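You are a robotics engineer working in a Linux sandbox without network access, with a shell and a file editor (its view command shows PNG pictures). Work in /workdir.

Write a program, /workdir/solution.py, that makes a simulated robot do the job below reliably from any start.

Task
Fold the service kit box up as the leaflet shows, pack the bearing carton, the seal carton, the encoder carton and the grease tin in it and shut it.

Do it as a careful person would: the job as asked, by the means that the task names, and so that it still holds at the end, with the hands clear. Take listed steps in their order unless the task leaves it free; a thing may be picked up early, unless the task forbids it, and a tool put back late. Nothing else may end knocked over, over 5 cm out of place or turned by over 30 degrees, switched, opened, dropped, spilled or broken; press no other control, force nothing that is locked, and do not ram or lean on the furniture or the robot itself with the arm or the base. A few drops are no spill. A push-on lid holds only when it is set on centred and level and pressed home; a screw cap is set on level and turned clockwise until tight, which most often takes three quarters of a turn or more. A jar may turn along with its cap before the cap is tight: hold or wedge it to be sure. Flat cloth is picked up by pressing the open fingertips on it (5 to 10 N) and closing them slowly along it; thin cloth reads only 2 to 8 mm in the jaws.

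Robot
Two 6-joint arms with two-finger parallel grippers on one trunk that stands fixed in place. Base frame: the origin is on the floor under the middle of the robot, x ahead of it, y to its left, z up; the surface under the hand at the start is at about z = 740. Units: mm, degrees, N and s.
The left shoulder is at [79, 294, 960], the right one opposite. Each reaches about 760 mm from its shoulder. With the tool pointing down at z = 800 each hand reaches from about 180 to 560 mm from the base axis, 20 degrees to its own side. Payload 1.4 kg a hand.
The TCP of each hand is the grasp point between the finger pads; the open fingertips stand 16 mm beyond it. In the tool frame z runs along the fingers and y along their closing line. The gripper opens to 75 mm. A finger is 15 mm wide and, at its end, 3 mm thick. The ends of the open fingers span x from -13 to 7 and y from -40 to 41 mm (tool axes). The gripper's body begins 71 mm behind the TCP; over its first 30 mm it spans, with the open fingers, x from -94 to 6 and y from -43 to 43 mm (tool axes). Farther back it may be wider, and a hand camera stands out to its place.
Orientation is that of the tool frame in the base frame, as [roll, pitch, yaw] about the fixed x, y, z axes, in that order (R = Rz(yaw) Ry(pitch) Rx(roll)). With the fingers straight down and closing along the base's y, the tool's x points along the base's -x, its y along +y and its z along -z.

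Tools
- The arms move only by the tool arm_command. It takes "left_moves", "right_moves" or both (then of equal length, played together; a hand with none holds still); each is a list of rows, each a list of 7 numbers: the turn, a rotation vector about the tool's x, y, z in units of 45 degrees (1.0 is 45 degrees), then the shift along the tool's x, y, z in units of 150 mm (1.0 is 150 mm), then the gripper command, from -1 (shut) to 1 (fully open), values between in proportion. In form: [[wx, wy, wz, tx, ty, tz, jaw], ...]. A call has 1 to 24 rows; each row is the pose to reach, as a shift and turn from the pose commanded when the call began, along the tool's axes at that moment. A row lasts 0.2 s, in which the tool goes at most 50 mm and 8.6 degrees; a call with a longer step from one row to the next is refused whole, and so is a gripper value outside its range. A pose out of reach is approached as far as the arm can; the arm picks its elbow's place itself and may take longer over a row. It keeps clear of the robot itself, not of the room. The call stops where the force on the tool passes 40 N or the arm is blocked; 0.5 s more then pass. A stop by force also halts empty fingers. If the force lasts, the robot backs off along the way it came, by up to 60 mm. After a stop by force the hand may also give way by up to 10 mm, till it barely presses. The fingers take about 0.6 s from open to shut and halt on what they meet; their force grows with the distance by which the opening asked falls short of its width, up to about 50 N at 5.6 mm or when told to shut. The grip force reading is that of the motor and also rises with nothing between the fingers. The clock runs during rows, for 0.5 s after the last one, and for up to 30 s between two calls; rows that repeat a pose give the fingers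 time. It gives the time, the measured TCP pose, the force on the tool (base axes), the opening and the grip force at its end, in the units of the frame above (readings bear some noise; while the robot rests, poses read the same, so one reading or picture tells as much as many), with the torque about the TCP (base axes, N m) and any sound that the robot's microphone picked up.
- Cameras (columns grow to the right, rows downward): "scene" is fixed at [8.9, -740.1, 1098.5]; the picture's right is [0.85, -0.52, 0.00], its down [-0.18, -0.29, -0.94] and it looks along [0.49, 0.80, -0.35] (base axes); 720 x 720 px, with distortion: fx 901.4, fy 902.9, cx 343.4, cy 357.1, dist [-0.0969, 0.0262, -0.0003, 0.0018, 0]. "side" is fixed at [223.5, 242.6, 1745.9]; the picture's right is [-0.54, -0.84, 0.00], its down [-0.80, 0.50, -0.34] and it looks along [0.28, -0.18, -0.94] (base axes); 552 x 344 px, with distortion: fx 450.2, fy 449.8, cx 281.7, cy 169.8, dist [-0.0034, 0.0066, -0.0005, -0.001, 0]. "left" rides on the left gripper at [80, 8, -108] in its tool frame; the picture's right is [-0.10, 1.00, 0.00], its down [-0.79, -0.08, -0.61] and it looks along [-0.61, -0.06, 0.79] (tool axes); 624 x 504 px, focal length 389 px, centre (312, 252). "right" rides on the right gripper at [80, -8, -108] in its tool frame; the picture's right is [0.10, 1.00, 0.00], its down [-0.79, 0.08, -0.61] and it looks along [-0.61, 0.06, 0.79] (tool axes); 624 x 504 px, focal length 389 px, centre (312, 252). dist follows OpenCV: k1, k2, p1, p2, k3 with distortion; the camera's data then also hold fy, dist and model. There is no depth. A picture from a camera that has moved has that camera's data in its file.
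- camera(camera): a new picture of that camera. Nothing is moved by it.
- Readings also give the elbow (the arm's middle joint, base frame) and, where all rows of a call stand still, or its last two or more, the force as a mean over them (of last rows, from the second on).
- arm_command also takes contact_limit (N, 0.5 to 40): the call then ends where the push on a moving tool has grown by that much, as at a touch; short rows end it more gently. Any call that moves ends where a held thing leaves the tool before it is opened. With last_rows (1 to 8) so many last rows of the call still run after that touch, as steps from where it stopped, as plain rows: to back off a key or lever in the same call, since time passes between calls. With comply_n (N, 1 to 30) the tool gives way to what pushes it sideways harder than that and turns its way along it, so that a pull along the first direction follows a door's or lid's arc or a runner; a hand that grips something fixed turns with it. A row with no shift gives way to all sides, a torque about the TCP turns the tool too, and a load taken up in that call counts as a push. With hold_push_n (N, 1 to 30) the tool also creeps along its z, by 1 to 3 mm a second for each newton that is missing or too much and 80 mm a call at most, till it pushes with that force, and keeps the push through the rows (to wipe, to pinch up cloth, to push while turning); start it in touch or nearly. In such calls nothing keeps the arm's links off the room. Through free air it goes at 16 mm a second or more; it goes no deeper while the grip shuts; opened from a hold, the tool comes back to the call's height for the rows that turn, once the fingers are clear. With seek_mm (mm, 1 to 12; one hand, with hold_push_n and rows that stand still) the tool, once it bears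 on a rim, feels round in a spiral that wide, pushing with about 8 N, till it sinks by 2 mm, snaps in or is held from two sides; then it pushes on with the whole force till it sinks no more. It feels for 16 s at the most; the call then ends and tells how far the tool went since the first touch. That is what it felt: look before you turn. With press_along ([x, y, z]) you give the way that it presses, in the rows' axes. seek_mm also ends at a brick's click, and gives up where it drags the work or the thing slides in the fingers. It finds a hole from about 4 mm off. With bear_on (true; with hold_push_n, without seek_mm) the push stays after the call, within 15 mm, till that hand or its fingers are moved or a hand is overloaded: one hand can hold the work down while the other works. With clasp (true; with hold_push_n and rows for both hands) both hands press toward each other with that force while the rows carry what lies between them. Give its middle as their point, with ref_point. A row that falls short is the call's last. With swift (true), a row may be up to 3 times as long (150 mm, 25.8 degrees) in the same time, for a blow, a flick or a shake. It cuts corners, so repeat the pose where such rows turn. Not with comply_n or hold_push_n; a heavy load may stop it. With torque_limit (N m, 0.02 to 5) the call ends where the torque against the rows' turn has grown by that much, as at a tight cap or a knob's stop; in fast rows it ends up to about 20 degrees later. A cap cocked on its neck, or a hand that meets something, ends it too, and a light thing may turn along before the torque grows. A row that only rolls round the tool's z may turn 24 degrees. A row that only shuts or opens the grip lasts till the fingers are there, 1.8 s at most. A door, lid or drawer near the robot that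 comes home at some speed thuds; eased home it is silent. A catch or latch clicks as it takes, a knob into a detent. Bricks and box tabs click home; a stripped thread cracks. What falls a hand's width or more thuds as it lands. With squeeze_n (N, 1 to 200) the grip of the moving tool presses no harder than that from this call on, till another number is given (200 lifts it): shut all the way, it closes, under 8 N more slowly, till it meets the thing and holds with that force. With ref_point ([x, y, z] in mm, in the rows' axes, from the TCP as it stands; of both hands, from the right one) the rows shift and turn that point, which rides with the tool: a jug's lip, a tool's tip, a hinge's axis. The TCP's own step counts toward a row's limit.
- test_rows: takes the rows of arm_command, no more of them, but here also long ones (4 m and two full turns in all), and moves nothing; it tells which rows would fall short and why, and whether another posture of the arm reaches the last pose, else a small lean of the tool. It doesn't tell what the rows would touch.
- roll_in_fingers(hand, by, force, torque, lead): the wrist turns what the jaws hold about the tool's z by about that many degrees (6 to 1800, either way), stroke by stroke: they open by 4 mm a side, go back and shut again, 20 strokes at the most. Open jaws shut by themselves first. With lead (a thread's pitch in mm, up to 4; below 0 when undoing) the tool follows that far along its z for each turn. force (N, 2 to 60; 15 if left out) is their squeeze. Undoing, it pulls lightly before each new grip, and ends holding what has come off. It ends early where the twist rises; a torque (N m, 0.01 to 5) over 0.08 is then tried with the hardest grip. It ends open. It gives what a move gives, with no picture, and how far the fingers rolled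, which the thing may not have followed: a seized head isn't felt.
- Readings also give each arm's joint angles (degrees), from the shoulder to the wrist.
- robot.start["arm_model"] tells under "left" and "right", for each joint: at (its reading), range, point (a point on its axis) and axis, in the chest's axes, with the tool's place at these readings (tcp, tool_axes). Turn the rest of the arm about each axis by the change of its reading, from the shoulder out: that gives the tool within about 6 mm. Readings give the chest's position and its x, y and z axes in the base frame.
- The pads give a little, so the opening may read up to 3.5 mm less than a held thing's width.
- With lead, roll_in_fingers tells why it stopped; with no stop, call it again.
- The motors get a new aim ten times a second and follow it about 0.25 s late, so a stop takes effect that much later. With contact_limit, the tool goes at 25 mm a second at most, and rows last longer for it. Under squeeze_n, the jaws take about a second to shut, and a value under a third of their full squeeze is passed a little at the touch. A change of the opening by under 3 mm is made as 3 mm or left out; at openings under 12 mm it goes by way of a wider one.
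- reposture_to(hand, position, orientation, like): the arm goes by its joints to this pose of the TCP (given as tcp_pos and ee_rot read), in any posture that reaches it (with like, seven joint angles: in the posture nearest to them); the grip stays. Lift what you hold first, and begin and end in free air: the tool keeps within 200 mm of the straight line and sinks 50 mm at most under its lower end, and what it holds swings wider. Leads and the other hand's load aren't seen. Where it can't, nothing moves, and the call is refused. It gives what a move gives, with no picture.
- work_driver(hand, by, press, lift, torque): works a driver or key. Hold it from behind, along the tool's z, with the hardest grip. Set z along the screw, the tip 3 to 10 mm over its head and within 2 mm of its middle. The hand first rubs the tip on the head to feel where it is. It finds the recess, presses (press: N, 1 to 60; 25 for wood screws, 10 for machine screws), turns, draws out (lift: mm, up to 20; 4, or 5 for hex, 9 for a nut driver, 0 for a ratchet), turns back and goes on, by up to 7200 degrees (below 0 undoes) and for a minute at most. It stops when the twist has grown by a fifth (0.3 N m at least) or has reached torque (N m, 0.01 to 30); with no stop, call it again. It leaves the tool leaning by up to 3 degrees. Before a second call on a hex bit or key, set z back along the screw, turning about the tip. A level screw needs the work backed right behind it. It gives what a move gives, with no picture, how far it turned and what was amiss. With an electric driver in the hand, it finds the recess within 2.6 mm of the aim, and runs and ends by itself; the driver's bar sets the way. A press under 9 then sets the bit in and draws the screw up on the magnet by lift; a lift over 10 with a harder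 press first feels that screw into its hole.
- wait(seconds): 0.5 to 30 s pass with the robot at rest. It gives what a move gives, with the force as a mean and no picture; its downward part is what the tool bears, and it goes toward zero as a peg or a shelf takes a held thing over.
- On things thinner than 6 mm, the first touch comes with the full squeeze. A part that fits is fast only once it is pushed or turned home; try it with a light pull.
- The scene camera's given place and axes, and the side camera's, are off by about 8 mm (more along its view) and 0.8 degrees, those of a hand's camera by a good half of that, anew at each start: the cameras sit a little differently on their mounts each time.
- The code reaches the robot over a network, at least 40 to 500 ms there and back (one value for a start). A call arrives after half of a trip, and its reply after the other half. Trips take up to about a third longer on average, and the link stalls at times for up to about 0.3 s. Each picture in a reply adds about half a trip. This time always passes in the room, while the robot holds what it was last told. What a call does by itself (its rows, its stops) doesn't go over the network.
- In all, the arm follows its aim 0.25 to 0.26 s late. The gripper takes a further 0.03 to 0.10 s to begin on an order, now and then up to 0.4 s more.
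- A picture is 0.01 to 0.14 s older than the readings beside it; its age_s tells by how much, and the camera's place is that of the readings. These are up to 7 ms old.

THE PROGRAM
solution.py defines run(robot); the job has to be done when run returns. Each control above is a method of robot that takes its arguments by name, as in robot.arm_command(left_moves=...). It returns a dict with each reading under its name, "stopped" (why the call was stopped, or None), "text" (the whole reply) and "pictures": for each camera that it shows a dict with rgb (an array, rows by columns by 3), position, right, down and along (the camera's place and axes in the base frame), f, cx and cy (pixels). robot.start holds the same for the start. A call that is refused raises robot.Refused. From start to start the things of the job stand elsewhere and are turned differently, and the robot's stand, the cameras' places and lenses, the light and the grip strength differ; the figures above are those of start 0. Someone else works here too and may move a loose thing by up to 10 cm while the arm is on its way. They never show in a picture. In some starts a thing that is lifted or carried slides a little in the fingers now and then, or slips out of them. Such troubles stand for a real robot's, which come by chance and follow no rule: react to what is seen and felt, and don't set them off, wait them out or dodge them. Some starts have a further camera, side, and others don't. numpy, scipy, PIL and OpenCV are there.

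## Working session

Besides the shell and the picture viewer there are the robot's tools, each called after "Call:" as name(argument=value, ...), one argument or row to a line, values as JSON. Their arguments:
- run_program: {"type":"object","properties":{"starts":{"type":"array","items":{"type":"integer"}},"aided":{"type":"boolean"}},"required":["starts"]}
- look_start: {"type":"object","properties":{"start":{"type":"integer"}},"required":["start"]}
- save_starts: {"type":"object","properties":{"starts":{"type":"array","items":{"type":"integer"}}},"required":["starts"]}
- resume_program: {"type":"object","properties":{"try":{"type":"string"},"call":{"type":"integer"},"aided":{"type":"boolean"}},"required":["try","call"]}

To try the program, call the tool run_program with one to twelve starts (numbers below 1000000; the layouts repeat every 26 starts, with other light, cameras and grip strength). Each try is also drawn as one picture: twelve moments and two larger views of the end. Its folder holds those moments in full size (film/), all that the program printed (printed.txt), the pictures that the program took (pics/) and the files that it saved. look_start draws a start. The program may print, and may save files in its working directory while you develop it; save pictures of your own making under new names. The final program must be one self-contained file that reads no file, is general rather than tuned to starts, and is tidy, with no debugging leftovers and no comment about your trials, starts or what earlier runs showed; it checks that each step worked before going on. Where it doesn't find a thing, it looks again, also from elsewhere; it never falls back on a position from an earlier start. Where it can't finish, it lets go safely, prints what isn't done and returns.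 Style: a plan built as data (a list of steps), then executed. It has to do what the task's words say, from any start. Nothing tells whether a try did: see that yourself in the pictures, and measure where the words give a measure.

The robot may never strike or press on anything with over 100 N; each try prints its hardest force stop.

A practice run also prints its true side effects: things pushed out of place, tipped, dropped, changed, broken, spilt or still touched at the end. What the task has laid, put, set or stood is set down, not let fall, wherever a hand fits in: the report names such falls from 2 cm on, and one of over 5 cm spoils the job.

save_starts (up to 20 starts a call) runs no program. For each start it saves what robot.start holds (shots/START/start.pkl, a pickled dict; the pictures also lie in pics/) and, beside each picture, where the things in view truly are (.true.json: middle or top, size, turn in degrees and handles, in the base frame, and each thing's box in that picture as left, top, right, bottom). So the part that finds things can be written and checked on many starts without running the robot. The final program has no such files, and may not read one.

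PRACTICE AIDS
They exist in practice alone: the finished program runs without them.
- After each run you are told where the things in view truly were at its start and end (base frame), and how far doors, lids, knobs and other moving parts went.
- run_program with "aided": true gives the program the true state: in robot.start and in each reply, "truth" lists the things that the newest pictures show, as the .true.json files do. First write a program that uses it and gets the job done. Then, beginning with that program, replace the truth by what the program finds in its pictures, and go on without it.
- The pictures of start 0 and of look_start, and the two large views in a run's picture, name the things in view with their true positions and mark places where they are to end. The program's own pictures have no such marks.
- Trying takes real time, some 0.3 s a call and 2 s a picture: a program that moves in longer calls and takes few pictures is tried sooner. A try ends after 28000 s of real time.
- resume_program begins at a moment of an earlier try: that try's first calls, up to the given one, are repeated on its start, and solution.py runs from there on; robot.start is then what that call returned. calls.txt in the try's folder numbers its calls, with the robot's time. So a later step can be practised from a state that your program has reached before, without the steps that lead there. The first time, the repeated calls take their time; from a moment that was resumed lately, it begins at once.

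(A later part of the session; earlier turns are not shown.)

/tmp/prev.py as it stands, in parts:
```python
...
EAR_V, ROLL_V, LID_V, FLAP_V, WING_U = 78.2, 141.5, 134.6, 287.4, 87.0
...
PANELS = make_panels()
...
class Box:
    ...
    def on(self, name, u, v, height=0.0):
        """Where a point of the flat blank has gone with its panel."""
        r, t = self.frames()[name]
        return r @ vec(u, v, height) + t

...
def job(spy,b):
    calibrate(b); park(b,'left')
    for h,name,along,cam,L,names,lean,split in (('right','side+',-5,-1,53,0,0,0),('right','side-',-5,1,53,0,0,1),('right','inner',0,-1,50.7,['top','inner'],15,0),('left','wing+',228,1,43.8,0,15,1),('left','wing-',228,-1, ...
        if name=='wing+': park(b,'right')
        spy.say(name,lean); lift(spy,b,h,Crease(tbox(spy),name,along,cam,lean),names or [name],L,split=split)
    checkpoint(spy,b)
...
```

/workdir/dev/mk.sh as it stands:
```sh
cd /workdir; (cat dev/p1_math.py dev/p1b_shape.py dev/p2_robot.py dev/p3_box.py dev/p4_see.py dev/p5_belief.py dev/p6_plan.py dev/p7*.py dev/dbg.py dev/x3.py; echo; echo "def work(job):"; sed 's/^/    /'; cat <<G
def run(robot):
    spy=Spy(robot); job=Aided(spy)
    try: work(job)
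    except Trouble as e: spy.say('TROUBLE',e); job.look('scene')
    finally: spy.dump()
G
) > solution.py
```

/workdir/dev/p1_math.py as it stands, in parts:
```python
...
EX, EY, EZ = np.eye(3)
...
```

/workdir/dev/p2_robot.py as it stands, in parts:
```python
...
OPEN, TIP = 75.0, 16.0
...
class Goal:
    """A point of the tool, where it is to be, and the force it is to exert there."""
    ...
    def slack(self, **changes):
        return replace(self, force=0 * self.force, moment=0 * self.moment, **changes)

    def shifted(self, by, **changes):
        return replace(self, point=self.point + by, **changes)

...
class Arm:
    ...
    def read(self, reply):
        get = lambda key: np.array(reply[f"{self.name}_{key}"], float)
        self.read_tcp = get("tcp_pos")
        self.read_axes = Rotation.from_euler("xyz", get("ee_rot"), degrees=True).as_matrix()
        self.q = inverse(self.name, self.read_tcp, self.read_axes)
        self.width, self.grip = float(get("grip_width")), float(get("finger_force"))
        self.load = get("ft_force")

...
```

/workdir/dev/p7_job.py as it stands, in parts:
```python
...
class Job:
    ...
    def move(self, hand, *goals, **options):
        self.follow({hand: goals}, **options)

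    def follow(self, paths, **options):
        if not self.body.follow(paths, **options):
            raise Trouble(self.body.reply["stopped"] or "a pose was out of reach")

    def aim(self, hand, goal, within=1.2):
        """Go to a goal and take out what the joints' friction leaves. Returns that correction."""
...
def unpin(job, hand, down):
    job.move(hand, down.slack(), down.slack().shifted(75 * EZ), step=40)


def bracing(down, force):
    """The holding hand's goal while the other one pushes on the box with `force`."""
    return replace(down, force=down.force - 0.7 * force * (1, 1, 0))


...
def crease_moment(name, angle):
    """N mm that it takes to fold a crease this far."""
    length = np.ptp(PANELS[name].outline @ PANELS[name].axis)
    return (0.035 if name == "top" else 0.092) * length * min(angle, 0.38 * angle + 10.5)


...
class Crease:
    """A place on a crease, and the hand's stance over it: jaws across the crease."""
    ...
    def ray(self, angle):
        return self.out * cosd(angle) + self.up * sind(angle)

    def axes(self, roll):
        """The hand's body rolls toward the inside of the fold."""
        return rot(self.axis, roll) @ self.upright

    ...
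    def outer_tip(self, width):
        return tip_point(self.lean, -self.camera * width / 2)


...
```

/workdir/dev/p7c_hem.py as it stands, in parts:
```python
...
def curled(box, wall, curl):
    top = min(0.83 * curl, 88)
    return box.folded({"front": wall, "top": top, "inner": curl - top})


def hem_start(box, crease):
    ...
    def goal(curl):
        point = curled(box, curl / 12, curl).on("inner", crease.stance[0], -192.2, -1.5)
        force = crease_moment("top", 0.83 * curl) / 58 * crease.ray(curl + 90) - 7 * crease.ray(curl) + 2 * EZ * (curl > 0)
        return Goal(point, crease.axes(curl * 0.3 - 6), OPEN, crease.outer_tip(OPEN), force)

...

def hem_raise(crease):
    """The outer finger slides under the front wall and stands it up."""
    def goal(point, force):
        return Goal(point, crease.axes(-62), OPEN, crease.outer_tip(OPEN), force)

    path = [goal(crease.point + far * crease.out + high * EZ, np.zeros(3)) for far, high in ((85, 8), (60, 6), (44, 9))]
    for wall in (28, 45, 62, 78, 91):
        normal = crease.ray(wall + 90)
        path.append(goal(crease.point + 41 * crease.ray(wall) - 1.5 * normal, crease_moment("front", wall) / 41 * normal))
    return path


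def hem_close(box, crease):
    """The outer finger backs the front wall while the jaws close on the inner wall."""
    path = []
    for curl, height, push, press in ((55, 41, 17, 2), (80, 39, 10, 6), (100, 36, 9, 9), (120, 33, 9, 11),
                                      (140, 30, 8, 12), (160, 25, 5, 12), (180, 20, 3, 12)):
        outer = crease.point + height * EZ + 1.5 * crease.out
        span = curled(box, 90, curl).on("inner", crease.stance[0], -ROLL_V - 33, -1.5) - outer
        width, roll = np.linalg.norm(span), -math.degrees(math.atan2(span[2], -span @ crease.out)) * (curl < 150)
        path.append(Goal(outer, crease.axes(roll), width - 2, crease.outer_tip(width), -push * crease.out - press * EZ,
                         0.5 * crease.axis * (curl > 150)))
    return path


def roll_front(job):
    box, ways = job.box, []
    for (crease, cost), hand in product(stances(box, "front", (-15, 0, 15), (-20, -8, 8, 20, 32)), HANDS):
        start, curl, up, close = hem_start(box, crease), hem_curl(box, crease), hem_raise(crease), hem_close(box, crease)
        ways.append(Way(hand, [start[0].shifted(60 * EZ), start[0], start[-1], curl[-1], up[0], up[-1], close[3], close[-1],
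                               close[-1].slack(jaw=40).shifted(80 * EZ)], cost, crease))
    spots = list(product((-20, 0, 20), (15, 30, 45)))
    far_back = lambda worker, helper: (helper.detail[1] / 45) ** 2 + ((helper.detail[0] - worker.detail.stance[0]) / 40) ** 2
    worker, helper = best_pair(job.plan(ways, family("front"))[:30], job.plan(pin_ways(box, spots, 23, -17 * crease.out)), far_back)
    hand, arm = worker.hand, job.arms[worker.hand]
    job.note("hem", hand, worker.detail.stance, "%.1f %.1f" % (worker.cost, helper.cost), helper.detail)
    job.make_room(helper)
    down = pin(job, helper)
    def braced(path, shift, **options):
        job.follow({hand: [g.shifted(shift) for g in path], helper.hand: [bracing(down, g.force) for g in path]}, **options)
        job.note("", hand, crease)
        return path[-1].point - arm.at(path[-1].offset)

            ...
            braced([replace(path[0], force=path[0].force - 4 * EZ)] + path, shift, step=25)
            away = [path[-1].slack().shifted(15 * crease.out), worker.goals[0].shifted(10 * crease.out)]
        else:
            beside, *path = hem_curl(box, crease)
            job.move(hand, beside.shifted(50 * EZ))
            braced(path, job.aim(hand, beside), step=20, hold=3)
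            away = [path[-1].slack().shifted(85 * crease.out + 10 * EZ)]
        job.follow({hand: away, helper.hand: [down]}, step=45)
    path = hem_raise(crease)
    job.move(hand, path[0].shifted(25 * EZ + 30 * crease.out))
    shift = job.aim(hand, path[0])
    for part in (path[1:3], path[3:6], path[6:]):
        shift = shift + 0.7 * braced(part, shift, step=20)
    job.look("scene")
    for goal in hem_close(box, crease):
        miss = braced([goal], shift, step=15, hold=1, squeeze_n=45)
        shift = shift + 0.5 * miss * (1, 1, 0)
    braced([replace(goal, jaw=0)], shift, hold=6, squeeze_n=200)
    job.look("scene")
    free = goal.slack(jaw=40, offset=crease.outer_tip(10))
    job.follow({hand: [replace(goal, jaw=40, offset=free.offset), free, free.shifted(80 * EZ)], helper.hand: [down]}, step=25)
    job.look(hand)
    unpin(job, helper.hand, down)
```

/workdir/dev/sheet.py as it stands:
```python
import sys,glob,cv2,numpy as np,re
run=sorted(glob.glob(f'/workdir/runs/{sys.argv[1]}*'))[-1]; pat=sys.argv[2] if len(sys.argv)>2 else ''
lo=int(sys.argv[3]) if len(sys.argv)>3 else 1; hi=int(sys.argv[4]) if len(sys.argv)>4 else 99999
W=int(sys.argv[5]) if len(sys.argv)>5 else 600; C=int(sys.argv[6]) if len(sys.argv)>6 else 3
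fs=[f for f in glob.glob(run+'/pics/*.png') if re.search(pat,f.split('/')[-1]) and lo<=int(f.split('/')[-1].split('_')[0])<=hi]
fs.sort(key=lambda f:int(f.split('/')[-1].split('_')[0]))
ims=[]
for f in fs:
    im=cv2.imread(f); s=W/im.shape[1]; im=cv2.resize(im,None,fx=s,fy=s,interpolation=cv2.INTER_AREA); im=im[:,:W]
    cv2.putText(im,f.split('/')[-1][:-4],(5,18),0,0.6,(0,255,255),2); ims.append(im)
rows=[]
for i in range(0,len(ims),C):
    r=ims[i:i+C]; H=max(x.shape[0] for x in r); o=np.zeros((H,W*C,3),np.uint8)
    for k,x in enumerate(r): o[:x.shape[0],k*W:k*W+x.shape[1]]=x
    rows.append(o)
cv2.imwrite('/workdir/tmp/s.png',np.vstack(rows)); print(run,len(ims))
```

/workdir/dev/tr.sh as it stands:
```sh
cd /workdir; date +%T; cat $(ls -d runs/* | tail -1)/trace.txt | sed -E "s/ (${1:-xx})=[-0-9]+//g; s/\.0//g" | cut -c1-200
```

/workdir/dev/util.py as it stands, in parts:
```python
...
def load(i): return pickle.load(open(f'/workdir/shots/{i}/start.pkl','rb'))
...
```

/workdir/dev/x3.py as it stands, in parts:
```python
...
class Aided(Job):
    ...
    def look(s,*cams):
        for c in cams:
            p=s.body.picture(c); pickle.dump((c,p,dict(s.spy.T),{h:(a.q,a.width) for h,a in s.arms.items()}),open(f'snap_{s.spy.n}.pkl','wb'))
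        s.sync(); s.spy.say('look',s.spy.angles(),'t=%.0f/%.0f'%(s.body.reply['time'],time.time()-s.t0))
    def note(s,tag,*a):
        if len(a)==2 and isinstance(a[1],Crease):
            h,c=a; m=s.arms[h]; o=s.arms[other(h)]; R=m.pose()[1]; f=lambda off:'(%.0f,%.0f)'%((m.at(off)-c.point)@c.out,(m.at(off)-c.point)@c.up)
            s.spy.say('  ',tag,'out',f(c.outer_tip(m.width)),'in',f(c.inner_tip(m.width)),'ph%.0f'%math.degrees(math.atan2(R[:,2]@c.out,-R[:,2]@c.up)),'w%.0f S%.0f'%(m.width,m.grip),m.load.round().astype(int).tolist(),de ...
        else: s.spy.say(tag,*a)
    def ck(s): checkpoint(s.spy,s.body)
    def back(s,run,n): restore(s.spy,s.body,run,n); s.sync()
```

View /workdir/start0/pics/000_scene.png

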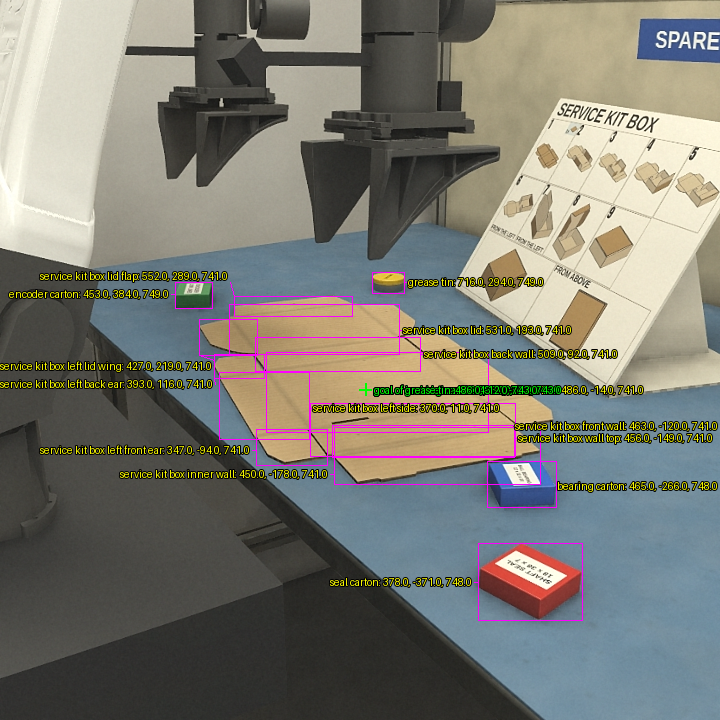

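View /workdir/tmp/leaf19.png

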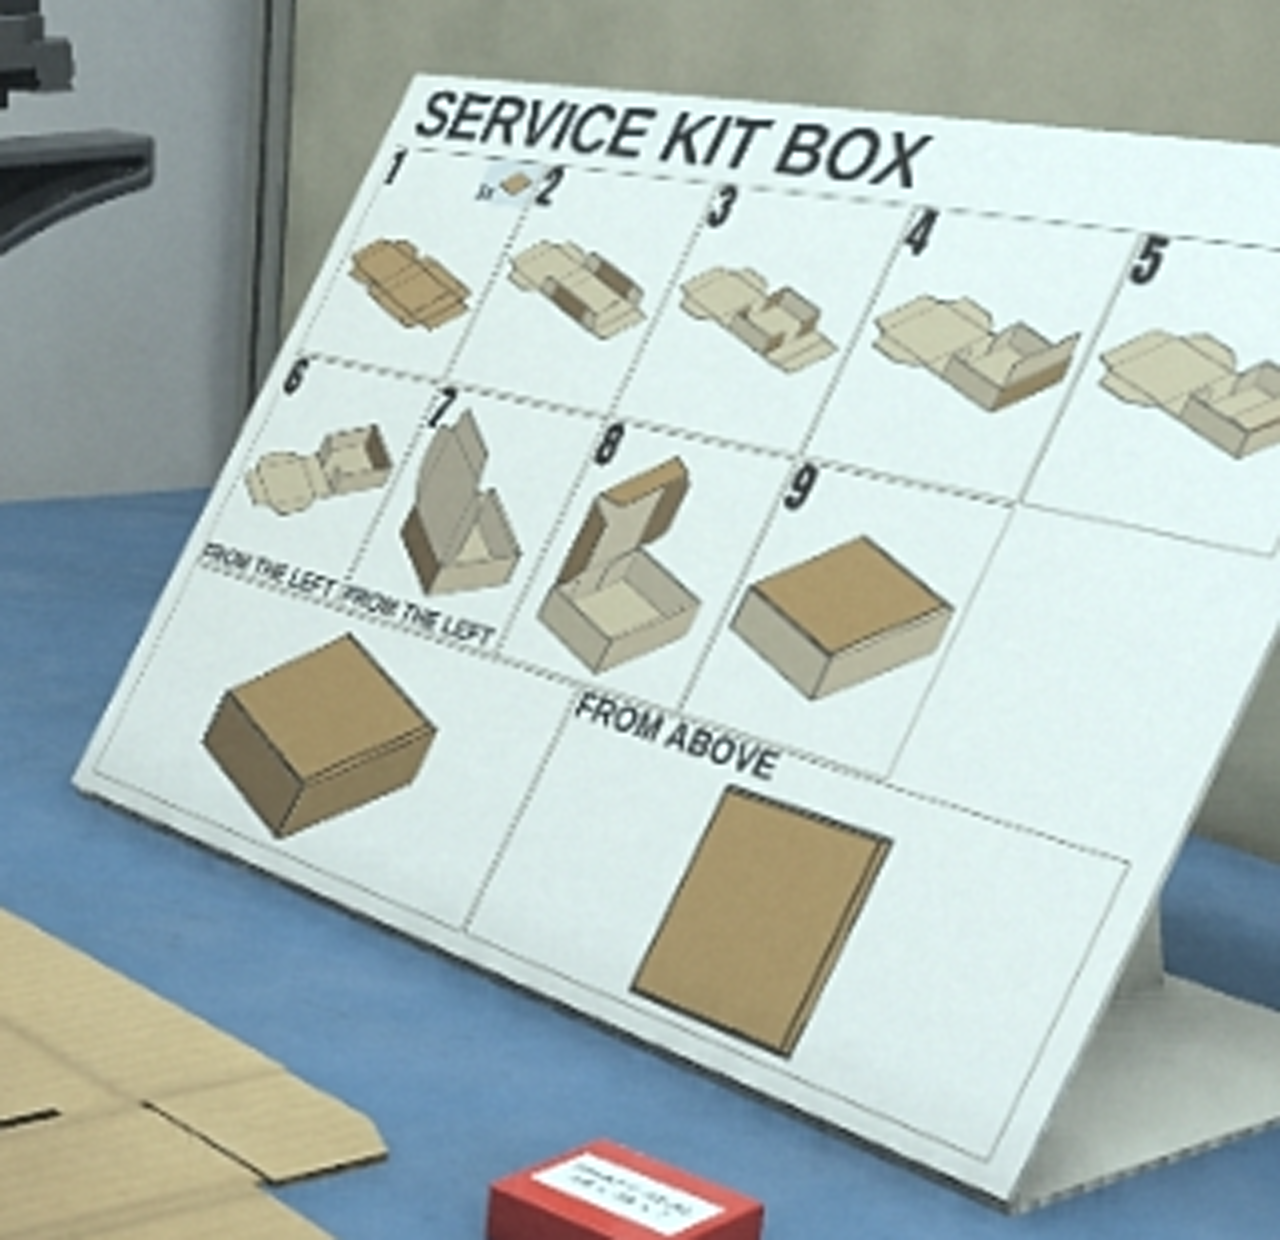

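```bash
cd /workdir; bash dev/tr.sh 'lbe|rbe'; ls runs/035_start17/pics; sed -n 1,200p runs/034_start17/trace.txt | tail -25 | cut -c1-220
```

```text
03:13:45
120 hem right (0, 1, 32) 0.6 3.7 (20, 45)
124 look ls=76 lfe=79 rs=78 rfe=79 box [389, -77, 741] 3 0 t=258/13
128     out (55,52) in (-18,38) ph9 w75 S0 [-2, 0, 1] 14mm 4° | [1, 1, 19] ls=76 lfe=79 wt=10 iw=-2 rs=78 rfe=79 [389, -77, 741] 3
130 look ls=76 lfe=79 wt=10 iw=-2 rs=78 rfe=79 box [388, -77, 741] 3 0 t=266/19
134     out (61,55) in (-12,41) ph10 w75 S2 [-2, -7, 3] 19mm 4° | [0, 1, 19] ls=76 lfe=79 fw=7 wt=62 iw=14 rs=78 rfe=79 [388, -77, 741] 3
136 look ls=76 lfe=79 wt=28 rs=78 rfe=79 box [388, -77, 741] 3 0 t=275/24
140     out (62,55) in (-10,75) ph-17 w75 S0 [0, -2, -1] 10mm 2° | [0, 3, 19] ls=75 lfe=82 fw=65 wt=69 iw=8 rs=76 rfe=82 [389, -77, 741] 3
142 look ls=75 lfe=79 fw=30 wt=36 rs=76 rfe=79 box [389, -77, 741] 3 0 t=283/30
146     out (44,7) in (9,74) ph-62 w75 S0 [2, 0, -3] 1mm 0° | [0, -1, 20] ls=75 lfe=79 fw=31 wt=36 rs=76 rfe=79 [389, -77, 741] 3
147     out (-11,64) in (-36,134) ph-72 w75 S1 [2, -3, -2] 16mm 4° | [1, 5, 18] ls=74 lfe=102 fw=93 wt=35 rs=75 rfe=102 [388, -77, 741] 3
148     out (-19,60) in (-41,130) ph-75 w74 S0 [2, -6, 8] 30mm 7° | [2, 8, 19] ls=74 lfe=122 fw=97 wt=58 iw=2 rs=74 rfe=123 [388, -77, 741] 3
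149 look ls=74 lfe=122 fw=97 wt=58 iw=2 rs=74 rfe=123 box [388, -77, 741] 3 0 t=293/36
150     out (-25,60) in (-43,102) ph-69 w46 S0 [-2, -5, 10] 35mm 8° | [3, 7, 18] ls=75 lfe=125 fw=98 wt=59 iw=3 rs=74 rfe=126 [388, -77, 741] 3
151     out (-25,58) in (-51,94) ph-56 w45 S0 [-11, -9, 24] 63mm 17° | [4, 2, 19] ls=75 lfe=127 fw=98 wt=60 iw=3 rs=74 rfe=128 [388, -77, 741] 3
152    ! stopped in row 4 (right hand): the force on the tool passed its limit at 43 N (the readings are from after the stop); the commanded pose is now the me
152 TROUBLE stopped in row 4 (right hand): the force on the tool passed its limit at 43 N (the readings are from after the stop); the commanded pose is now the measured one
153 look ls=75 lfe=106 fw=92 wt=50 iw=3 rs=75 rfe=106 box [385, -66, 741] 2 0 t=298/41
159_right.json
159_right.png
166_right.json
166_right.png
172_right.json
172_right.png
179_right.json
179_right.png
186_scene.json
186_scene.png
190_scene.json
190_scene.png
105 twist back ear- left ((-119, 40, -1, 0), 16, np.float64(23.9)) 1.7 0.1 (-45, -160)
109 look ls=76 lfe=79 rs=78 rfe=79 rbe=79 box [392.0, -78.0, 742.0] 2.0 0 t=221/6
114 pinched 2.2 lbe=24 ls=91 lfe=79 rs=78 rfe=79 rbe=79 box [388.0, -77.0, 743.0] 3.0 1
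116 twisted 2.2 [-2.  1. -0.] lbe=141 ls=92 lfe=79 rs=78 rfe=79 rbe=79 box [388.0, -77.0, 742.0] 3.0 0
119 look lbe=80 ls=76 lfe=79 rs=78 rfe=79 rbe=79 box [388.0, -77.0, 742.0] 3.0 0 t=242/19
120 CHECKPOINT 120
120 hem right (-15, 1, 8) 1.0 2.0 (-20, 45)
124 look lbe=80 ls=76 lfe=79 rs=78 rfe=79 rbe=79 box [388.0, -77.0, 741.0] 3.0 0 t=255/27
128     out (25,51) in (-50,46) ph4 w75 S0 [5, 3, -1] 5mm 2° | [0, 5, 16] lbe=80 ls=76 lfe=79 wt=15 iw=3 rs=78 rfe=79 rbe=79 [388.0, -77.0, 741.0] 3.0
130 look lbe=80 ls=76 lfe=79 wt=15 iw=3 rs=78 rfe=79 rbe=79 box [388.0, -77.0, 741.0] 3.0 0 t=264/32
134     out (100,51) in (27,68) ph-13 w75 S0 [2, -4, -1] 16mm 4° | [1, 4, 15] lbe=80 ls=76 lfe=79 fw=31 wt=71 iw=16 rs=78 rfe=79 rbe=79 [388.0, -77.0, 741.0] 3.0
135     out (67,48) in (-2,76) ph-22 w75 S0 [5, -1, 1] 10mm 2° | [1, 2, 17] lbe=80 ls=76 lfe=79 fw=51 wt=72 iw=15 rs=78 rfe=79 rbe=79 [388.0, -77.0, 741.0] 3.0
136     out (25,13) in (-35,57) ph-36 w75 S1 [0, 0, 9] 36mm 7° | [2, 2, 17] lbe=80 ls=82 lfe=120 fw=79 wt=80 iw=15 rs=83 rfe=117 rbe=79 [388.0, -77.0, 741.0] 3.0
137 look lbe=80 ls=82 lfe=120 fw=79 wt=80 iw=15 rs=83 rfe=117 rbe=79 box [388.0, -77.0, 741.0] 3.0 0 t=272/36
138    ! stopped in row 5 (right hand): the held thing left the tool; the commanded pose is now the measured one
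138 TROUBLE stopped in row 5 (right hand): the held thing left the tool; the commanded pose is now the measured one
139 look lbe=80 ls=87 lfe=124 fw=86 wt=81 iw=14 rs=87 rfe=120 rbe=79 box [389.0, -74.0, 741.0] 3.0 0 t=275/39
```

```bash
cd /workdir; python3 dev/sheet.py 035 'scene' 1 999 700 2; cat dev/util.py dev/vis.py; python3 -c "
import json;d=json.load(open('shots/17/pics/000_scene.true.json'));
import pprint
for t in (d if isinstance(d,list) else d['things']): print(t)" | cut -c1-420
```

```text
/workdir/runs/035_start17 2
import json,pickle,numpy as np,cv2
def load(i): return pickle.load(open(f'/workdir/shots/{i}/start.pkl','rb'))
def truth(i):
    T={}
    for c in ['scene','left','right','side']:
        try:
            for t in json.load(open(f'/workdir/shots/{i}/pics/000_{c}.true.json'))['things']: T[t['name']]=t
        except FileNotFoundError: pass
    return T
def box_truth(i):
    T=truth(i); b=T['service kit box']; c=np.array(b['centre'],float); y=np.radians(b['yaw'])
    if 'service kit box lid flap' in T and 'service kit box inner wall' in T:
        d=np.array(T['service kit box lid flap']['centre'])-np.array(T['service kit box inner wall']['centre']); y=np.arctan2(d[1],d[0])-np.pi/2
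    return c,y
def proj(p,P):
    P=np.asarray(P,float); d=P-np.array(p['position'])
    z=d@np.array(p['along']); x=d@np.array(p['right'])/z; y=d@np.array(p['down'])/z
    if 'dist' in p:
        k1,k2,p1,p2,k3=p['dist']; r2=x*x+y*y; s=1+k1*r2+k2*r2**2+k3*r2**3
        x,y=x*s+2*p1*x*y+p2*(r2+2*x*x), y*s+p1*(r2+2*y*y)+2*p2*x*y
    return np.stack([p['f']*x+p['cx'],p.get('fy',p['f'])*y+p['cy']],-1)
def loadpic(path):
    p=json.load(open(path.replace('.png','.json'))); p['rgb']=cv2.imread(path)[:,:,::-1].copy()
    for k in ('position','right','down','along'): p[k]=np.array(p[k])
    return p
def save(name,rgb): cv2.imwrite('/workdir/tmp/'+name+'.png',np.ascontiguousarray(rgb[:,:,::-1]) if rgb.ndim==3 else rgb)
import sys; sys.path.insert(0,'/workdir/dev')
for f in ('p1_math','p1b_shape','p2_robot','p3_box','p4_see','p5_belief'): exec(open(f'/workdir/dev/{f}.py').read())
from util import *
np.set_printoptions(precision=1,suppress=True,linewidth=170)
def pnp(view,box,cam=None,sched=(45,30,20,12,8,5,3,3)):
    c0=cam or view.camera; x=np.zeros(6); sig=vec(15,15,15,5,5,5)
    for reach in sched:
        k,pl,found,nrm=match_outline(view,c0.moved(x),box,reach)
        if len(k)<15: return None
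        P=placed(box,k,pl); f=lambda x:((c0.moved(x).project(P)-found)*nrm).sum(1)
        for _ in range(3):
            r=f(x); J=np.array([(f(x+e*1e-3)-r)/1e-3 for e in np.eye(6)]).T
            s=max(0.7,reach/4); w=1/(1+(r/s)**2)/s**2/3
            H=J.T@(J*w[:,None])+np.diag(1/sig**2); x=x-np.linalg.solve(H,J.T@(w*r)+x/sig**2)
    return c0.moved(x),x,np.sqrt(np.diag(np.linalg.inv(H))),len(k),np.median(np.abs(f(x)))
def overlay(view,cam,box):
    im=view.rgb.astype(np.uint8).copy()
    for s in box.slabs().values():
        if cam.depth(s).min()>20: cv2.polylines(im,[(cam.project(s[0])*8).astype(np.int32)],True,(255,0,255),1,cv2.LINE_AA,3)
    return im
{'name': 'service kit box', 'centre': [391.0, -77.0, 741.0], 'size': [183.0, 163.0, 3.0], 'yaw': 0.0, 'tilt': 0, 'foot_top_z': [740.0, 743.0], 'box': [304, 358, 445, 420]}
{'name': 'bearing carton', 'centre': [302.0, -438.0, 748.0], 'size': [44.0, 44.0, 17.0], 'yaw': 109.0, 'tilt': 0, 'foot_top_z': [740.0, 757.0], 'box': [223, 513, 269, 558]}
{'name': 'service kit box inside', 'top': [391.0, -75.0, 743.0], 'size': [156.0, 126.0], 'yaw': 0.0}
{'name': 'seal carton', 'centre': [438.0, -441.0, 748.0], 'size': [50.0, 46.0, 16.0], 'yaw': -105.0, 'tilt': 0, 'foot_top_z': [740.0, 756.0], 'box': [345, 527, 407, 582]}
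{'name': 'encoder carton', 'centre': [551.0, 367.0, 749.0], 'size': [62.0, 46.0, 19.0], 'yaw': 67.0, 'tilt': 0, 'foot_top_z': [740.0, 759.0], 'box': [470, 279, 504, 300]}
{'name': 'grease tin', 'centre': [265.0, 311.0, 749.0], 'size': [46.0, 46.0, 18.0], 'yaw': 45.0, 'tilt': 0, 'foot_top_z': [740.0, 758.0], 'box': [330, 282, 353, 297]}
{'name': 'service kit box left back ear', 'centre': [273.0, 31.0, 741.0], 'handles': [[283.0, 54.0, 741.0]], 'moves': 'turns', 'axis': [1.0, 0.0, 0.0], 'pivot': [272.0, 2.0, 741.0], 'now': 0.0, 'shut_open': [90.0, 0.0], 'box': [297, 342, 334, 359]}
{'name': 'service kit box left lid wing', 'centre': [284.0, 138.0, 741.0], 'handles': [[267.0, 151.0, 741.0]], 'moves': 'turns', 'axis': [0.0, 1.0, 0.0], 'pivot': [304.0, 135.0, 741.0], 'now': 0.0, 'shut_open': [90.0, 0.0], 'box': [319, 313, 352, 345]}
{'name': 'service kit box back wall', 'centre': [391.0, 31.0, 741.0], 'moves': 'turns', 'axis': [1.0, 0.0, 0.0], 'pivot': [391.0, 5.0, 741.0], 'now': -0.0, 'shut_open': [90.0, 0.0], 'box': [329, 345, 445, 368]}
{'name': 'service kit box left side', 'centre': [272.0, -76.0, 741.0], 'moves': 'turns', 'axis': [0.0, 1.0, 0.0], 'pivot': [299.0, -77.0, 741.0], 'now': 0.0, 'shut_open': [90.0, 0.0], 'box': [269, 356, 328, 408]}
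{'name': 'service kit box lid', 'centre': [391.0, 134.0, 741.0], 'moves': 'turns', 'axis': [1.0, 0.0, 0.0], 'pivot': [391.0, 58.0, 741.0], 'now': 0.0, 'shut_open': [90.0, 0.0], 'box': [337, 312, 448, 353]}
{'name': 'service kit box left front ear', 'centre': [272.0, -184.0, 741.0], 'handles': [[283.0, -207.0, 741.0]], 'moves': 'turns', 'axis': [-1.0, 0.0, 0.0], 'pivot': [272.0, -155.0, 741.0], 'now': -0.0, 'shut_open': [90.0, 0.0], 'box': [262, 403, 303, 430]}
{'name': 'service kit box front wall', 'centre': [390.0, -185.0, 741.0], 'moves': 'turns', 'axis': [-1.0, 0.0, 0.0], 'pivot': [390.0, -158.0, 741.0], 'now': -0.0, 'shut_open': [90.0, 0.0], 'box': [295, 408, 438, 442]}
{'name': 'service kit box wall top', 'centre': [390.0, -215.0, 741.0], 'moves': 'turns', 'axis': [-1.0, 0.0, 0.0], 'pivot': [390.0, -211.0, 741.0], 'now': -0.0, 'shut_open': [90.0, 0.0], 'box': [296, 427, 433, 443]}
{'name': 'service kit box inner wall', 'centre': [390.0, -244.0, 741.0], 'handles': [[390.0, -262.0, 741.0]], 'moves': 'turns', 'axis': [-1.0, 0.0, 0.0], 'pivot': [390.0, -218.0, 741.0], 'now': -0.0, 'shut_open': [90.0, 0.0], 'box': [288, 430, 433, 467]}
{'name': 'service kit box lid flap', 'centre': [391.0, 233.0, 741.0], 'handles': [[391.0, 248.0, 741.0]], 'moves': 'turns', 'axis': [1.0, 0.0, 0.0], 'pivot': [391.0, 211.0, 741.0], 'now': 0.0, 'shut_open': [90.0, 0.0], 'box': [356, 304, 445, 318]}
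```

View /workdir/tmp/s.png

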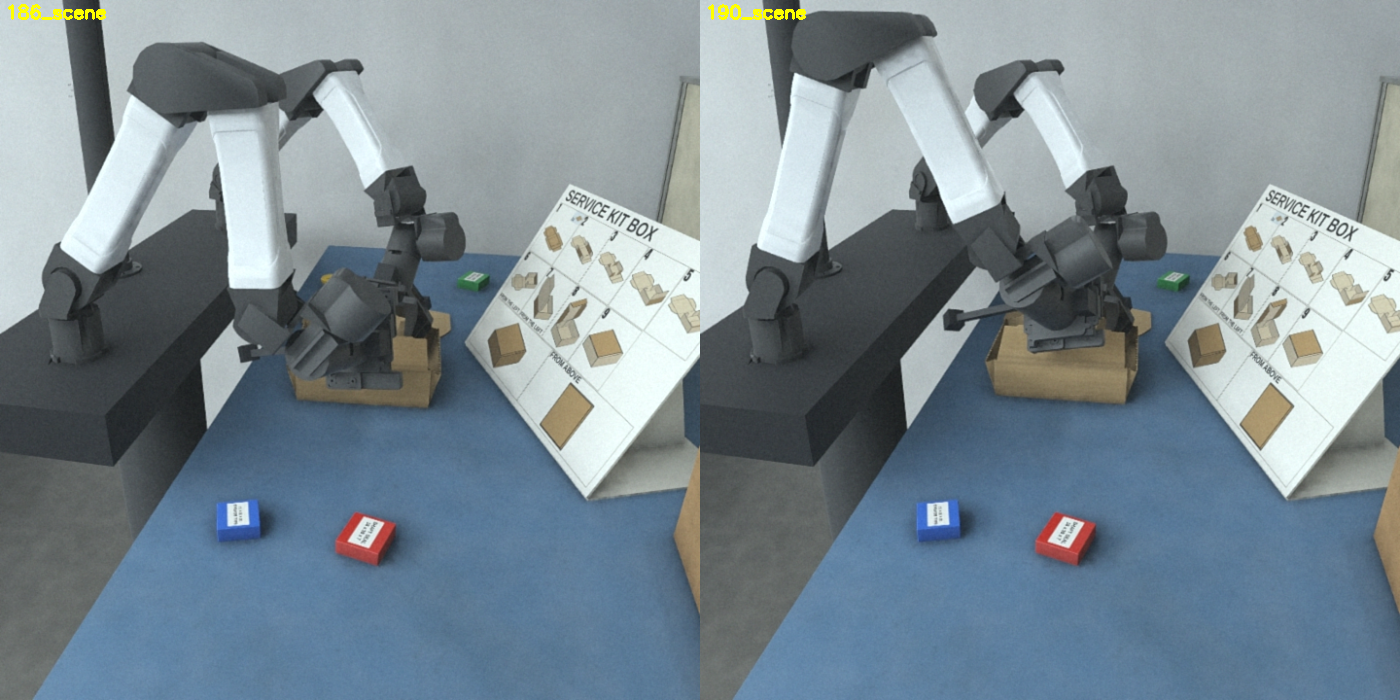

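```bash
cd /workdir; python3 - <<'E'
import re
s=open('dev/p7_job.py').read()
s=s.replace('''    return (0.035 if name == "top" else 0.092) * length * min(angle, 0.38 * angle + 10.5)''','''    stiffness = 0.025 if name == "top" else 0.04 if PANELS[name].axis[0] else 0.092
    return stiffness * length * min(angle, 0.38 * angle + 10.5)''')
open('dev/p7_job.py','w').write(s)
s=open('dev/p7c_hem.py').read()
a=s.index('def hem_raise'); b=s.index('def roll_front')
s=s[:a]+'''def hem_raise(crease):
    """The outer finger slides under the front wall and stands it up."""
    def goal(point, force, wall=0):
        return Goal(point, crease.axes(-60 - wall / 10), OPEN, crease.outer_tip(OPEN), force)

    path = [goal(crease.point + far * crease.out + high * EZ, np.zeros(3)) for far, high in ((85, 8), (60, 6), (42, 8))]
    for wall in (28, 42, 56, 68, 78, 85, 89):
        normal = crease.ray(wall + 90)
        path.append(goal(crease.point + 36 * crease.ray(wall) - 1.5 * normal, 0.12 * (wall - 28) * normal, wall))
    return path


def hem_close(box, crease):
    """The outer finger backs the front wall while the jaws close on the inner wall."""
    path = []
    for curl in (50, 65, 80, 92, 104, 116, 128, 140, 160, 180):
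        outer = crease.point + np.interp(curl, (50, 120, 180), (36, 30, 22)) * EZ + 2 * crease.out
        span = curled(box, 90, curl).on("inner", crease.stance[0], -ROLL_V - 33, -1.5) - outer
        width, roll = np.linalg.norm(span), -math.degrees(math.atan2(span[2], -span @ crease.out)) * (curl < 150)
        force = -np.interp(curl, (50, 90), (7, 4)) * crease.out - np.interp(curl, (50, 100), (1, 6)) * EZ
        path.append(Goal(outer, crease.axes(roll), width - 2, crease.outer_tip(width), force))
    return path


'''+s[b:]
a=s.index('    path = hem_raise(crease)\n')
s=s[:a]+'''    path = hem_raise(crease)
    job.move(hand, path[0].shifted(25 * EZ + 30 * crease.out))
    shift = job.aim(hand, path[0])
    for goal in path[2:]:
        shift = shift + 0.6 * braced([goal], shift, step=20)
    job.look("scene"); job.ck()
    for goal in hem_close(box, crease):
        shift = shift + 0.6 * braced([goal], shift, step=15, hold=1, squeeze_n=45)
        shift *= min(1, 30 / np.linalg.norm(shift))
    braced([replace(goal, jaw=0)], shift, hold=6, squeeze_n=200)
    job.look("scene")
    free = goal.slack(jaw=40, offset=crease.outer_tip(10))
    job.follow({hand: [replace(goal, jaw=40, offset=free.offset), free, free.shifted(80 * EZ)], helper.hand: [down]}, step=25)
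    job.look(hand)
    unpin(job, helper.hand, down)
'''
s=s.replace('close[3], close[-1]','close[4], close[-1]').replace('crease_moment("top", 0.83 * curl) / 58','1.4 * crease_moment("top", 0.83 * curl) / 58')
open('dev/p7c_hem.py','w').write(s)
E
bash dev/mk.sh < tmp/body.txt; OMP_NUM_THREADS=1 python3 dev/fake.py 17 034 120
```

```text
120 hem right (0, 1, 32) 0.5 1.2 (20, 45)
159 CHECKPOINT 159
174 CHECKPOINT 174
 6 s
```

Call:
resume_program(
  try="034_start17",
  call=120,
  aided=true,
)

```text
start 17: the program ran to its end; ended at 305 s after 43 calls; force stops 1, the hardest at 48 N; side effects: sk box is still touched; sk box front is still touched; sk box inner is still touched; picture: runs/036_start17/film.png
truly, at the start (base frame, mm): service kit box middle [391.0, -77.0, 741.0], turned 0.0 degrees; bearing carton middle [302.0, -438.0, 748.0], turned 109.0 degrees; service kit box inside top [391.0, -75.0, 743.0], turned 0.0 degrees; seal carton middle [438.0, -441.0, 748.0], turned -105.0 degrees; encoder carton middle [551.0, 367.0, 749.0], turned 67.0 degrees; grease tin middle [265.0, 311.0, 749.0], turned 45.0 degrees; service kit box left back ear middle [273.0, 31.0, 741.0], turned to 0.0 degrees (shut 90.0, open 0.0); service kit box left lid wing middle [284.0, 138.0, 741.0], turned to 0.0 degrees (shut 90.0, open 0.0); service kit box back wall middle [391.0, 31.0, 741.0], turned to -0.0 degrees (shut 90.0, open 0.0); service kit box left side middle [272.0, -76.0, 741.0], turned to 0.0 degrees (shut 90.0, open 0.0); service kit box lid middle [391.0, 134.0, 741.0], turned to 0.0 degrees (shut 90.0, open 0.0); service kit box left front ear middle [272.0, -184.0, 741.0], turned to -0.0 degrees (shut 90.0, open 0.0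); service kit box front wall middle [390.0, -185.0, 741.0], turned to -0.0 degrees (shut 90.0, open 0.0); service kit box wall top middle [390.0, -215.0, 741.0], turned to -0.0 degrees (shut 90.0, open 0.0); service kit box inner wall middle [390.0, -244.0, 741.0], turned to -0.0 degrees (shut 90.0, open 0.0); service kit box lid flap middle [391.0, 233.0, 741.0], turned to 0.0 degrees (shut 90.0, open 0.0)
truly, at the end (base frame, mm): service kit box middle [388.0, -73.0, 741.0], turned 3.0 degrees; bearing carton middle [302.0, -438.0, 748.0], turned 109.0 degrees; service kit box inside top [388.0, -71.0, 743.0], turned 3.0 degrees; seal carton middle [438.0, -441.0, 748.0], turned -105.0 degrees; encoder carton middle [551.0, 367.0, 749.0], turned 67.0 degrees; service kit box wall top middle [392.0, -149.0, 797.0], turned to 49.9 degrees (shut 90.0, open 0.0); service kit box inner wall middle [391.0, -120.0, 803.0], turned to 27.2 degrees (shut 90.0, open 0.0); service kit box front wall middle [392.0, -153.0, 768.0], turned to 93.3 degrees (shut 90.0, open 0.0); service kit box right back ear middle [451.0, 14.0, 773.0], turned to 79.1 degrees (shut 90.0, open 0.0); service kit box back wall middle [382.0, 35.0, 741.0], turned to 0.0 degrees (shut 90.0, open 0.0); service kit box left front ear middle [322.0, -144.0, 772.0], turned to 112.0 degrees (shut 90.0, open 0.0); service kit box right front ear middle [461.0, -137.0, 772.0], turned to 111.5 degrees (shut 90.0, open 0.0); service kit box right side middle [484.0, -68.0, 768.0], turned to 79.8 degrees (shut 90.0, open 0.0); service kit box left back ear middle [316.0, 6.0, 773.0], turned to 79.6 degrees (shut 90.0, open 0.0); service kit box left side middle [292.0, -78.0, 768.0], turned to 79.6 degrees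 (shut 90.0, open 0.0); service kit box lid middle [376.0, 138.0, 741.0], turned to -0.0 degrees (shut 90.0, open 0.0)
truly, parts that move: service kit box left back ear turns from 90 (shut) to 0 (open) degrees: 0 at the start, 0 to 79.8 on the way, 79.6 at the end; service kit box left lid wing turns from 90 (shut) to 0 (open) degrees: 0 at the start, 0 to 0 on the way, 0 at the end; service kit box back wall turns from 90 (shut) to 0 (open) degrees: -0 at the start, -0.1 to 0.4 on the way, 0 at the end; service kit box left side turns from 90 (shut) to 0 (open) degrees: 0 at the start, 0 to 79.6 on the way, 79.6 at the end; service kit box lid turns from 90 (shut) to 0 (open) degrees: 0 at the start, 0 to 0.1 on the way, -0 at the end; service kit box left front ear turns from 90 (shut) to 0 (open) degrees: -0 at the start, -0 to 119 on the way, 112 at the end; service kit box front wall turns from 90 (shut) to 0 (open) degrees: -0 at the start, -0 to 95 on the way, 93.3 at the end; service kit box wall top turns from 90 (shut) to 0 (open) degrees: -0 at the start, -0 to 68.8 on the way, 49.9 at the end
```

```bash
cd /workdir; bash dev/tr.sh 'lbe|rbe'
```

```text
03:17:24
120 hem right (0, 1, 32) 0.5 1.2 (20, 45)
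124 look ls=76 lfe=79 rs=78 rfe=79 box [388, -77, 741] 3 0 t=257/10
129     out (54,53) in (-20,40) ph8 w75 S0 [0, 0, 0] 14mm 3° | [2, 1, 19] ls=76 lfe=79 wt=9 rs=78 rfe=79 [388, -77, 741] 3
131 look ls=76 lfe=79 wt=9 rs=78 rfe=79 box [388, -77, 741] 3 0 t=266/14
135     out (61,54) in (-12,39) ph10 w75 S1 [-5, -7, 2] 19mm 5° | [3, 0, 20] ls=76 lfe=79 fw=6 wt=62 iw=14 rs=78 rfe=79 [388, -77, 741] 3
137 look ls=76 lfe=79 wt=28 rs=78 rfe=79 box [388, -77, 741] 3 0 t=275/19
141     out (62,55) in (-10,75) ph-17 w75 S0 [0, -2, 0] 10mm 2° | [1, 1, 20] ls=75 lfe=81 fw=65 wt=69 iw=9 rs=76 rfe=82 [388, -77, 741] 3
143 look ls=75 lfe=79 fw=30 wt=36 iw=2 rs=76 rfe=79 box [388, -77, 741] 3 0 t=284/23
147     out (42,9) in (5,74) ph-60 w75 S0 [1, -1, -2] 2mm 0° | [2, -2, 21] ls=75 lfe=79 fw=30 wt=36 iw=2 rs=76 rfe=79 [388, -77, 741] 3
148     out (33,15) in (-1,81) ph-62 w75 S0 [0, -1, -1] 3mm 0° | [2, -2, 20] ls=75 lfe=79 fw=30 wt=36 iw=2 rs=76 rfe=79 [388, -77, 741] 3
149     out (28,21) in (-5,88) ph-64 w75 S1 [1, -2, -3] 8mm 2° | [1, -1, 19] ls=75 lfe=79 fw=38 wt=36 iw=2 rs=76 rfe=79 [388, -77, 741] 3
150     out (21,28) in (-11,96) ph-66 w75 S1 [1, -2, -3] 13mm 3° | [-2, 2, 20] ls=75 lfe=79 fw=53 wt=36 iw=2 rs=76 rfe=79 [388, -77, 741] 3
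151     out (13,33) in (-17,102) ph-67 w75 S1 [3, -6, 0] 17mm 5° | [-1, 2, 20] ls=74 lfe=82 fw=66 wt=36 iw=2 rs=75 rfe=82 [388, -77, 742] 3
152     out (7,35) in (-21,105) ph-68 w75 S1 [4, -4, -4] 19mm 5° | [0, 1, 19] ls=73 lfe=85 fw=76 wt=36 iw=2 rs=74 rfe=85 [388, -77, 741] 3
153     out (3,37) in (-24,106) ph-69 w75 S0 [1, -4, -1] 19mm 5° | [0, 3, 18] ls=73 lfe=87 fw=83 wt=36 iw=2 rs=74 rfe=87 [388, -77, 741] 3
154     out (-0,37) in (-27,107) ph-70 w75 S1 [0, -6, 2] 17mm 5° | [-1, 4, 20] ls=73 lfe=95 fw=89 wt=34 iw=2 rs=74 rfe=94 [388, -77, 741] 3
155 look ls=73 lfe=95 fw=89 wt=34 iw=2 rs=74 rfe=94 box [388, -77, 741] 3 0 t=295/30
155 CHECKPOINT 155
156     out (-4,39) in (-32,83) ph-58 w52 S1 [0, -5, 0] 13mm 3° | [0, 3, 19] ls=74 lfe=105 fw=94 wt=37 iw=2 rs=75 rfe=105 [388, -77, 741] 3
157     out (-4,36) in (-38,76) ph-50 w52 S0 [0, -4, 1] 9mm 2° | [0, 2, 21] ls=75 lfe=109 fw=95 wt=46 iw=5 rs=75 rfe=109 [388, -77, 741] 3
158     out (-3,35) in (-40,67) ph-41 w49 S0 [-2, -4, 3] 12mm 3° | [-1, 2, 21] ls=77 lfe=115 fw=95 wt=56 iw=8 rs=77 rfe=115 [388, -77, 741] 3
159     out (-2,37) in (-41,63) ph-35 w46 S1 [-2, -5, 8] 21mm 4° | [1, 1, 20] ls=78 lfe=118 fw=95 wt=58 iw=12 rs=78 rfe=119 [388, -77, 741] 3
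160     out (-3,40) in (-41,61) ph-30 w43 S0 [-8, -12, 19] 30mm 6° | [2, 1, 21] ls=79 lfe=119 fw=95 wt=57 iw=16 rs=79 rfe=121 [388, -77, 741] 3
161     out (-4,40) in (-41,56) ph-24 w40 S9 [-12, -15, 29] 36mm 7° | [2, 0, 19] ls=80 lfe=119 fw=94 wt=51 iw=28 rs=79 rfe=121 [388, -77, 741] 3
162    ! stopped in row 2 (right hand): the force on the tool passed its limit at 48 N (the readings are from after the stop); the commanded pose is now the me
162 TROUBLE stopped in row 2 (right hand): the force on the tool passed its limit at 48 N (the readings are from after the stop); the commanded pose is now the measured one
163 look ls=79 lfe=113 fw=94 wt=50 iw=26 rs=79 rfe=112 box [388, -73, 741] 3 0 t=305/35
```

```bash
cd /workdir; cat > tmp/body.txt <<'E'
job.back('036',155)
hand='right'; arm=job.arms[hand]; box=job.box; crease=Crease(box,'front',0,1,32)
down=replace(job.arms['left'].goal,force=-20*EZ)
shift=np.zeros(3); press=0.0
def at(wall,curl,press):
    outer=crease.point+np.interp(curl,(50,120,180),(36,28,20))*crease.ray(wall)+2*crease.out
    span=curled(box,wall,curl).on("inner",0,-ROLL_V-33,-1.5)-outer
    width,roll=np.linalg.norm(span),-math.degrees(math.atan2(span[2],-span@crease.out))*(curl<150)
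    force=-np.interp(curl,(40,80),(5,2))*crease.out-press*EZ
    return Goal(outer,crease.axes(roll),width,crease.outer_tip(width),force)
curls=[40,55,70,82,94,106,118,130,145,160,180]; k=0
for it in range(24):
    goal=at(84 if curls[k]<125 else 88,curls[k],press)
    job.follow({hand:[goal.shifted(shift)],'left':[bracing(down,goal.force)]},step=15,hold=1,squeeze_n=45)
    job.note('c%d p%.0f'%(curls[k],press),hand,crease)
    miss=goal.point-arm.at(goal.offset); shift=shift+0.6*miss*(1,1,0)
    press=float(np.clip(press-0.45*miss[2],0,22))
    if miss[2]>-4:
        k+=1
        if k==len(curls): break
job.ck()
job.look('scene')
E
bash dev/mk.sh < tmp/body.txt
```

```text
(no output)
```

Call:
resume_program(
  try="036_start17",
  call=155,
  aided=true,
)

```text
start 17: the program ran to its end; ended at 323 s after 23 calls; force stops 0; side effects: sk box is still touched; sk box front is still touched; sk box inner is still touched; picture: runs/037_start17/film.png
truly, at the start (base frame, mm): service kit box middle [391.0, -77.0, 741.0], turned 0.0 degrees; bearing carton middle [302.0, -438.0, 748.0], turned 109.0 degrees; service kit box inside top [391.0, -75.0, 743.0], turned 0.0 degrees; seal carton middle [438.0, -441.0, 748.0], turned -105.0 degrees; encoder carton middle [551.0, 367.0, 749.0], turned 67.0 degrees; grease tin middle [265.0, 311.0, 749.0], turned 45.0 degrees; service kit box left back ear middle [273.0, 31.0, 741.0], turned to 0.0 degrees (shut 90.0, open 0.0); service kit box left lid wing middle [284.0, 138.0, 741.0], turned to 0.0 degrees (shut 90.0, open 0.0); service kit box back wall middle [391.0, 31.0, 741.0], turned to -0.0 degrees (shut 90.0, open 0.0); service kit box left side middle [272.0, -76.0, 741.0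], turned to 0.0 degrees (shut 90.0, open 0.0); service kit box lid middle [391.0, 134.0, 741.0], turned to 0.0 degrees (shut 90.0, open 0.0); service kit box left front ear middle [272.0, -184.0, 741.0], turned to -0.0 degrees (shut 90.0, open 0.0); service kit box front wall middle [390.0, -185.0, 741.0], turned to -0.0 degrees (shut 90.0, open 0.0); service kit box wall top middle [390.0, -215.0, 741.0], turned to -0.0 degrees (shut 90.0, open 0.0); service kit box inner wall middle [390.0, -244.0, 741.0], turned to -0.0 degrees (shut 90.0, open 0.0); service kit box lid flap middle [391.0, 233.0, 741.0], turned to 0.0 degrees (shut 90.0, open 0.0)
truly, at the end (base frame, mm): service kit box middle [392.0, -80.0, 741.0], turned 5.0 degrees; bearing carton middle [302.0, -438.0, 748.0], turned 109.0 degrees; service kit box inside top [392.0, -78.0, 743.0], turned 5.0 degrees; seal carton middle [438.0, -441.0, 748.0], turned -105.0 degrees; encoder carton middle [551.0, 367.0, 749.0], turned 67.0 degrees; service kit box front wall middle [399.0, -161.0, 768.0], turned to 89.7 degrees (shut 90.0, open 0.0); service kit box inner wall middle [399.0, -154.0, 771.0], turned to 107.5 degrees (shut 90.0, open 0.0); service kit box wall top middle [399.0, -158.0, 796.0], turned to 69.8 degrees (shut 90.0, open 0.0); service kit box left front ear middle [336.0, -164.0, 769.0], turned to 89.6 degrees (shut 90.0, open 0.0); service kit box right back ear middle [448.0, 9.0, 769.0], turned to 79.1 degrees (shut 90.0, open 0.0); service kit box back wall middle [383.0, 28.0, 741.0], turned to 0.1 degrees (shut 90.0, open 0.0); service kit box right front ear middle [462.0, -153.0, 769.0], turned to 89.6 degrees (shut 90.0, open 0.0); service kit box right side middle [484.0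, -72.0, 768.0], turned to 88.3 degrees (shut 90.0, open 0.0); service kit box left back ear middle [322.0, -2.0, 769.0], turned to 79.6 degrees (shut 90.0, open 0.0); service kit box left side middle [300.0, -88.0, 768.0], turned to 88.3 degrees (shut 90.0, open 0.0); service kit box lid middle [374.0, 130.0, 742.0], turned to -0.1 degrees (shut 90.0, open 0.0)
truly, parts that move: service kit box left back ear turns from 90 (shut) to 0 (open) degrees: 0 at the start, 0 to 79.8 on the way, 79.6 at the end; service kit box left lid wing turns from 90 (shut) to 0 (open) degrees: 0 at the start, 0 to 0 on the way, 0 at the end; service kit box back wall turns from 90 (shut) to 0 (open) degrees: -0 at the start, -0.1 to 0.4 on the way, 0.1 at the end; service kit box left side turns from 90 (shut) to 0 (open) degrees: 0 at the start, 0 to 89.9 on the way, 88.3 at the end; service kit box lid turns from 90 (shut) to 0 (open) degrees: 0 at the start, -0.1 to 0.1 on the way, -0.1 at the end; service kit box left front ear turns from 90 (shut) to 0 (open) degrees: -0 at the start, -0 to 116.1 on the way, 89.6 at the end; service kit box front wall turns from 90 (shut) to 0 (open) degrees: -0 at the start, -0 to 93.2 on the way, 89.7 at the end; service kit box wall top turns from 90 (shut) to 0 (open) degrees: -0 at the start, -0 to 83.9 on the way, 69.8 at the end
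```

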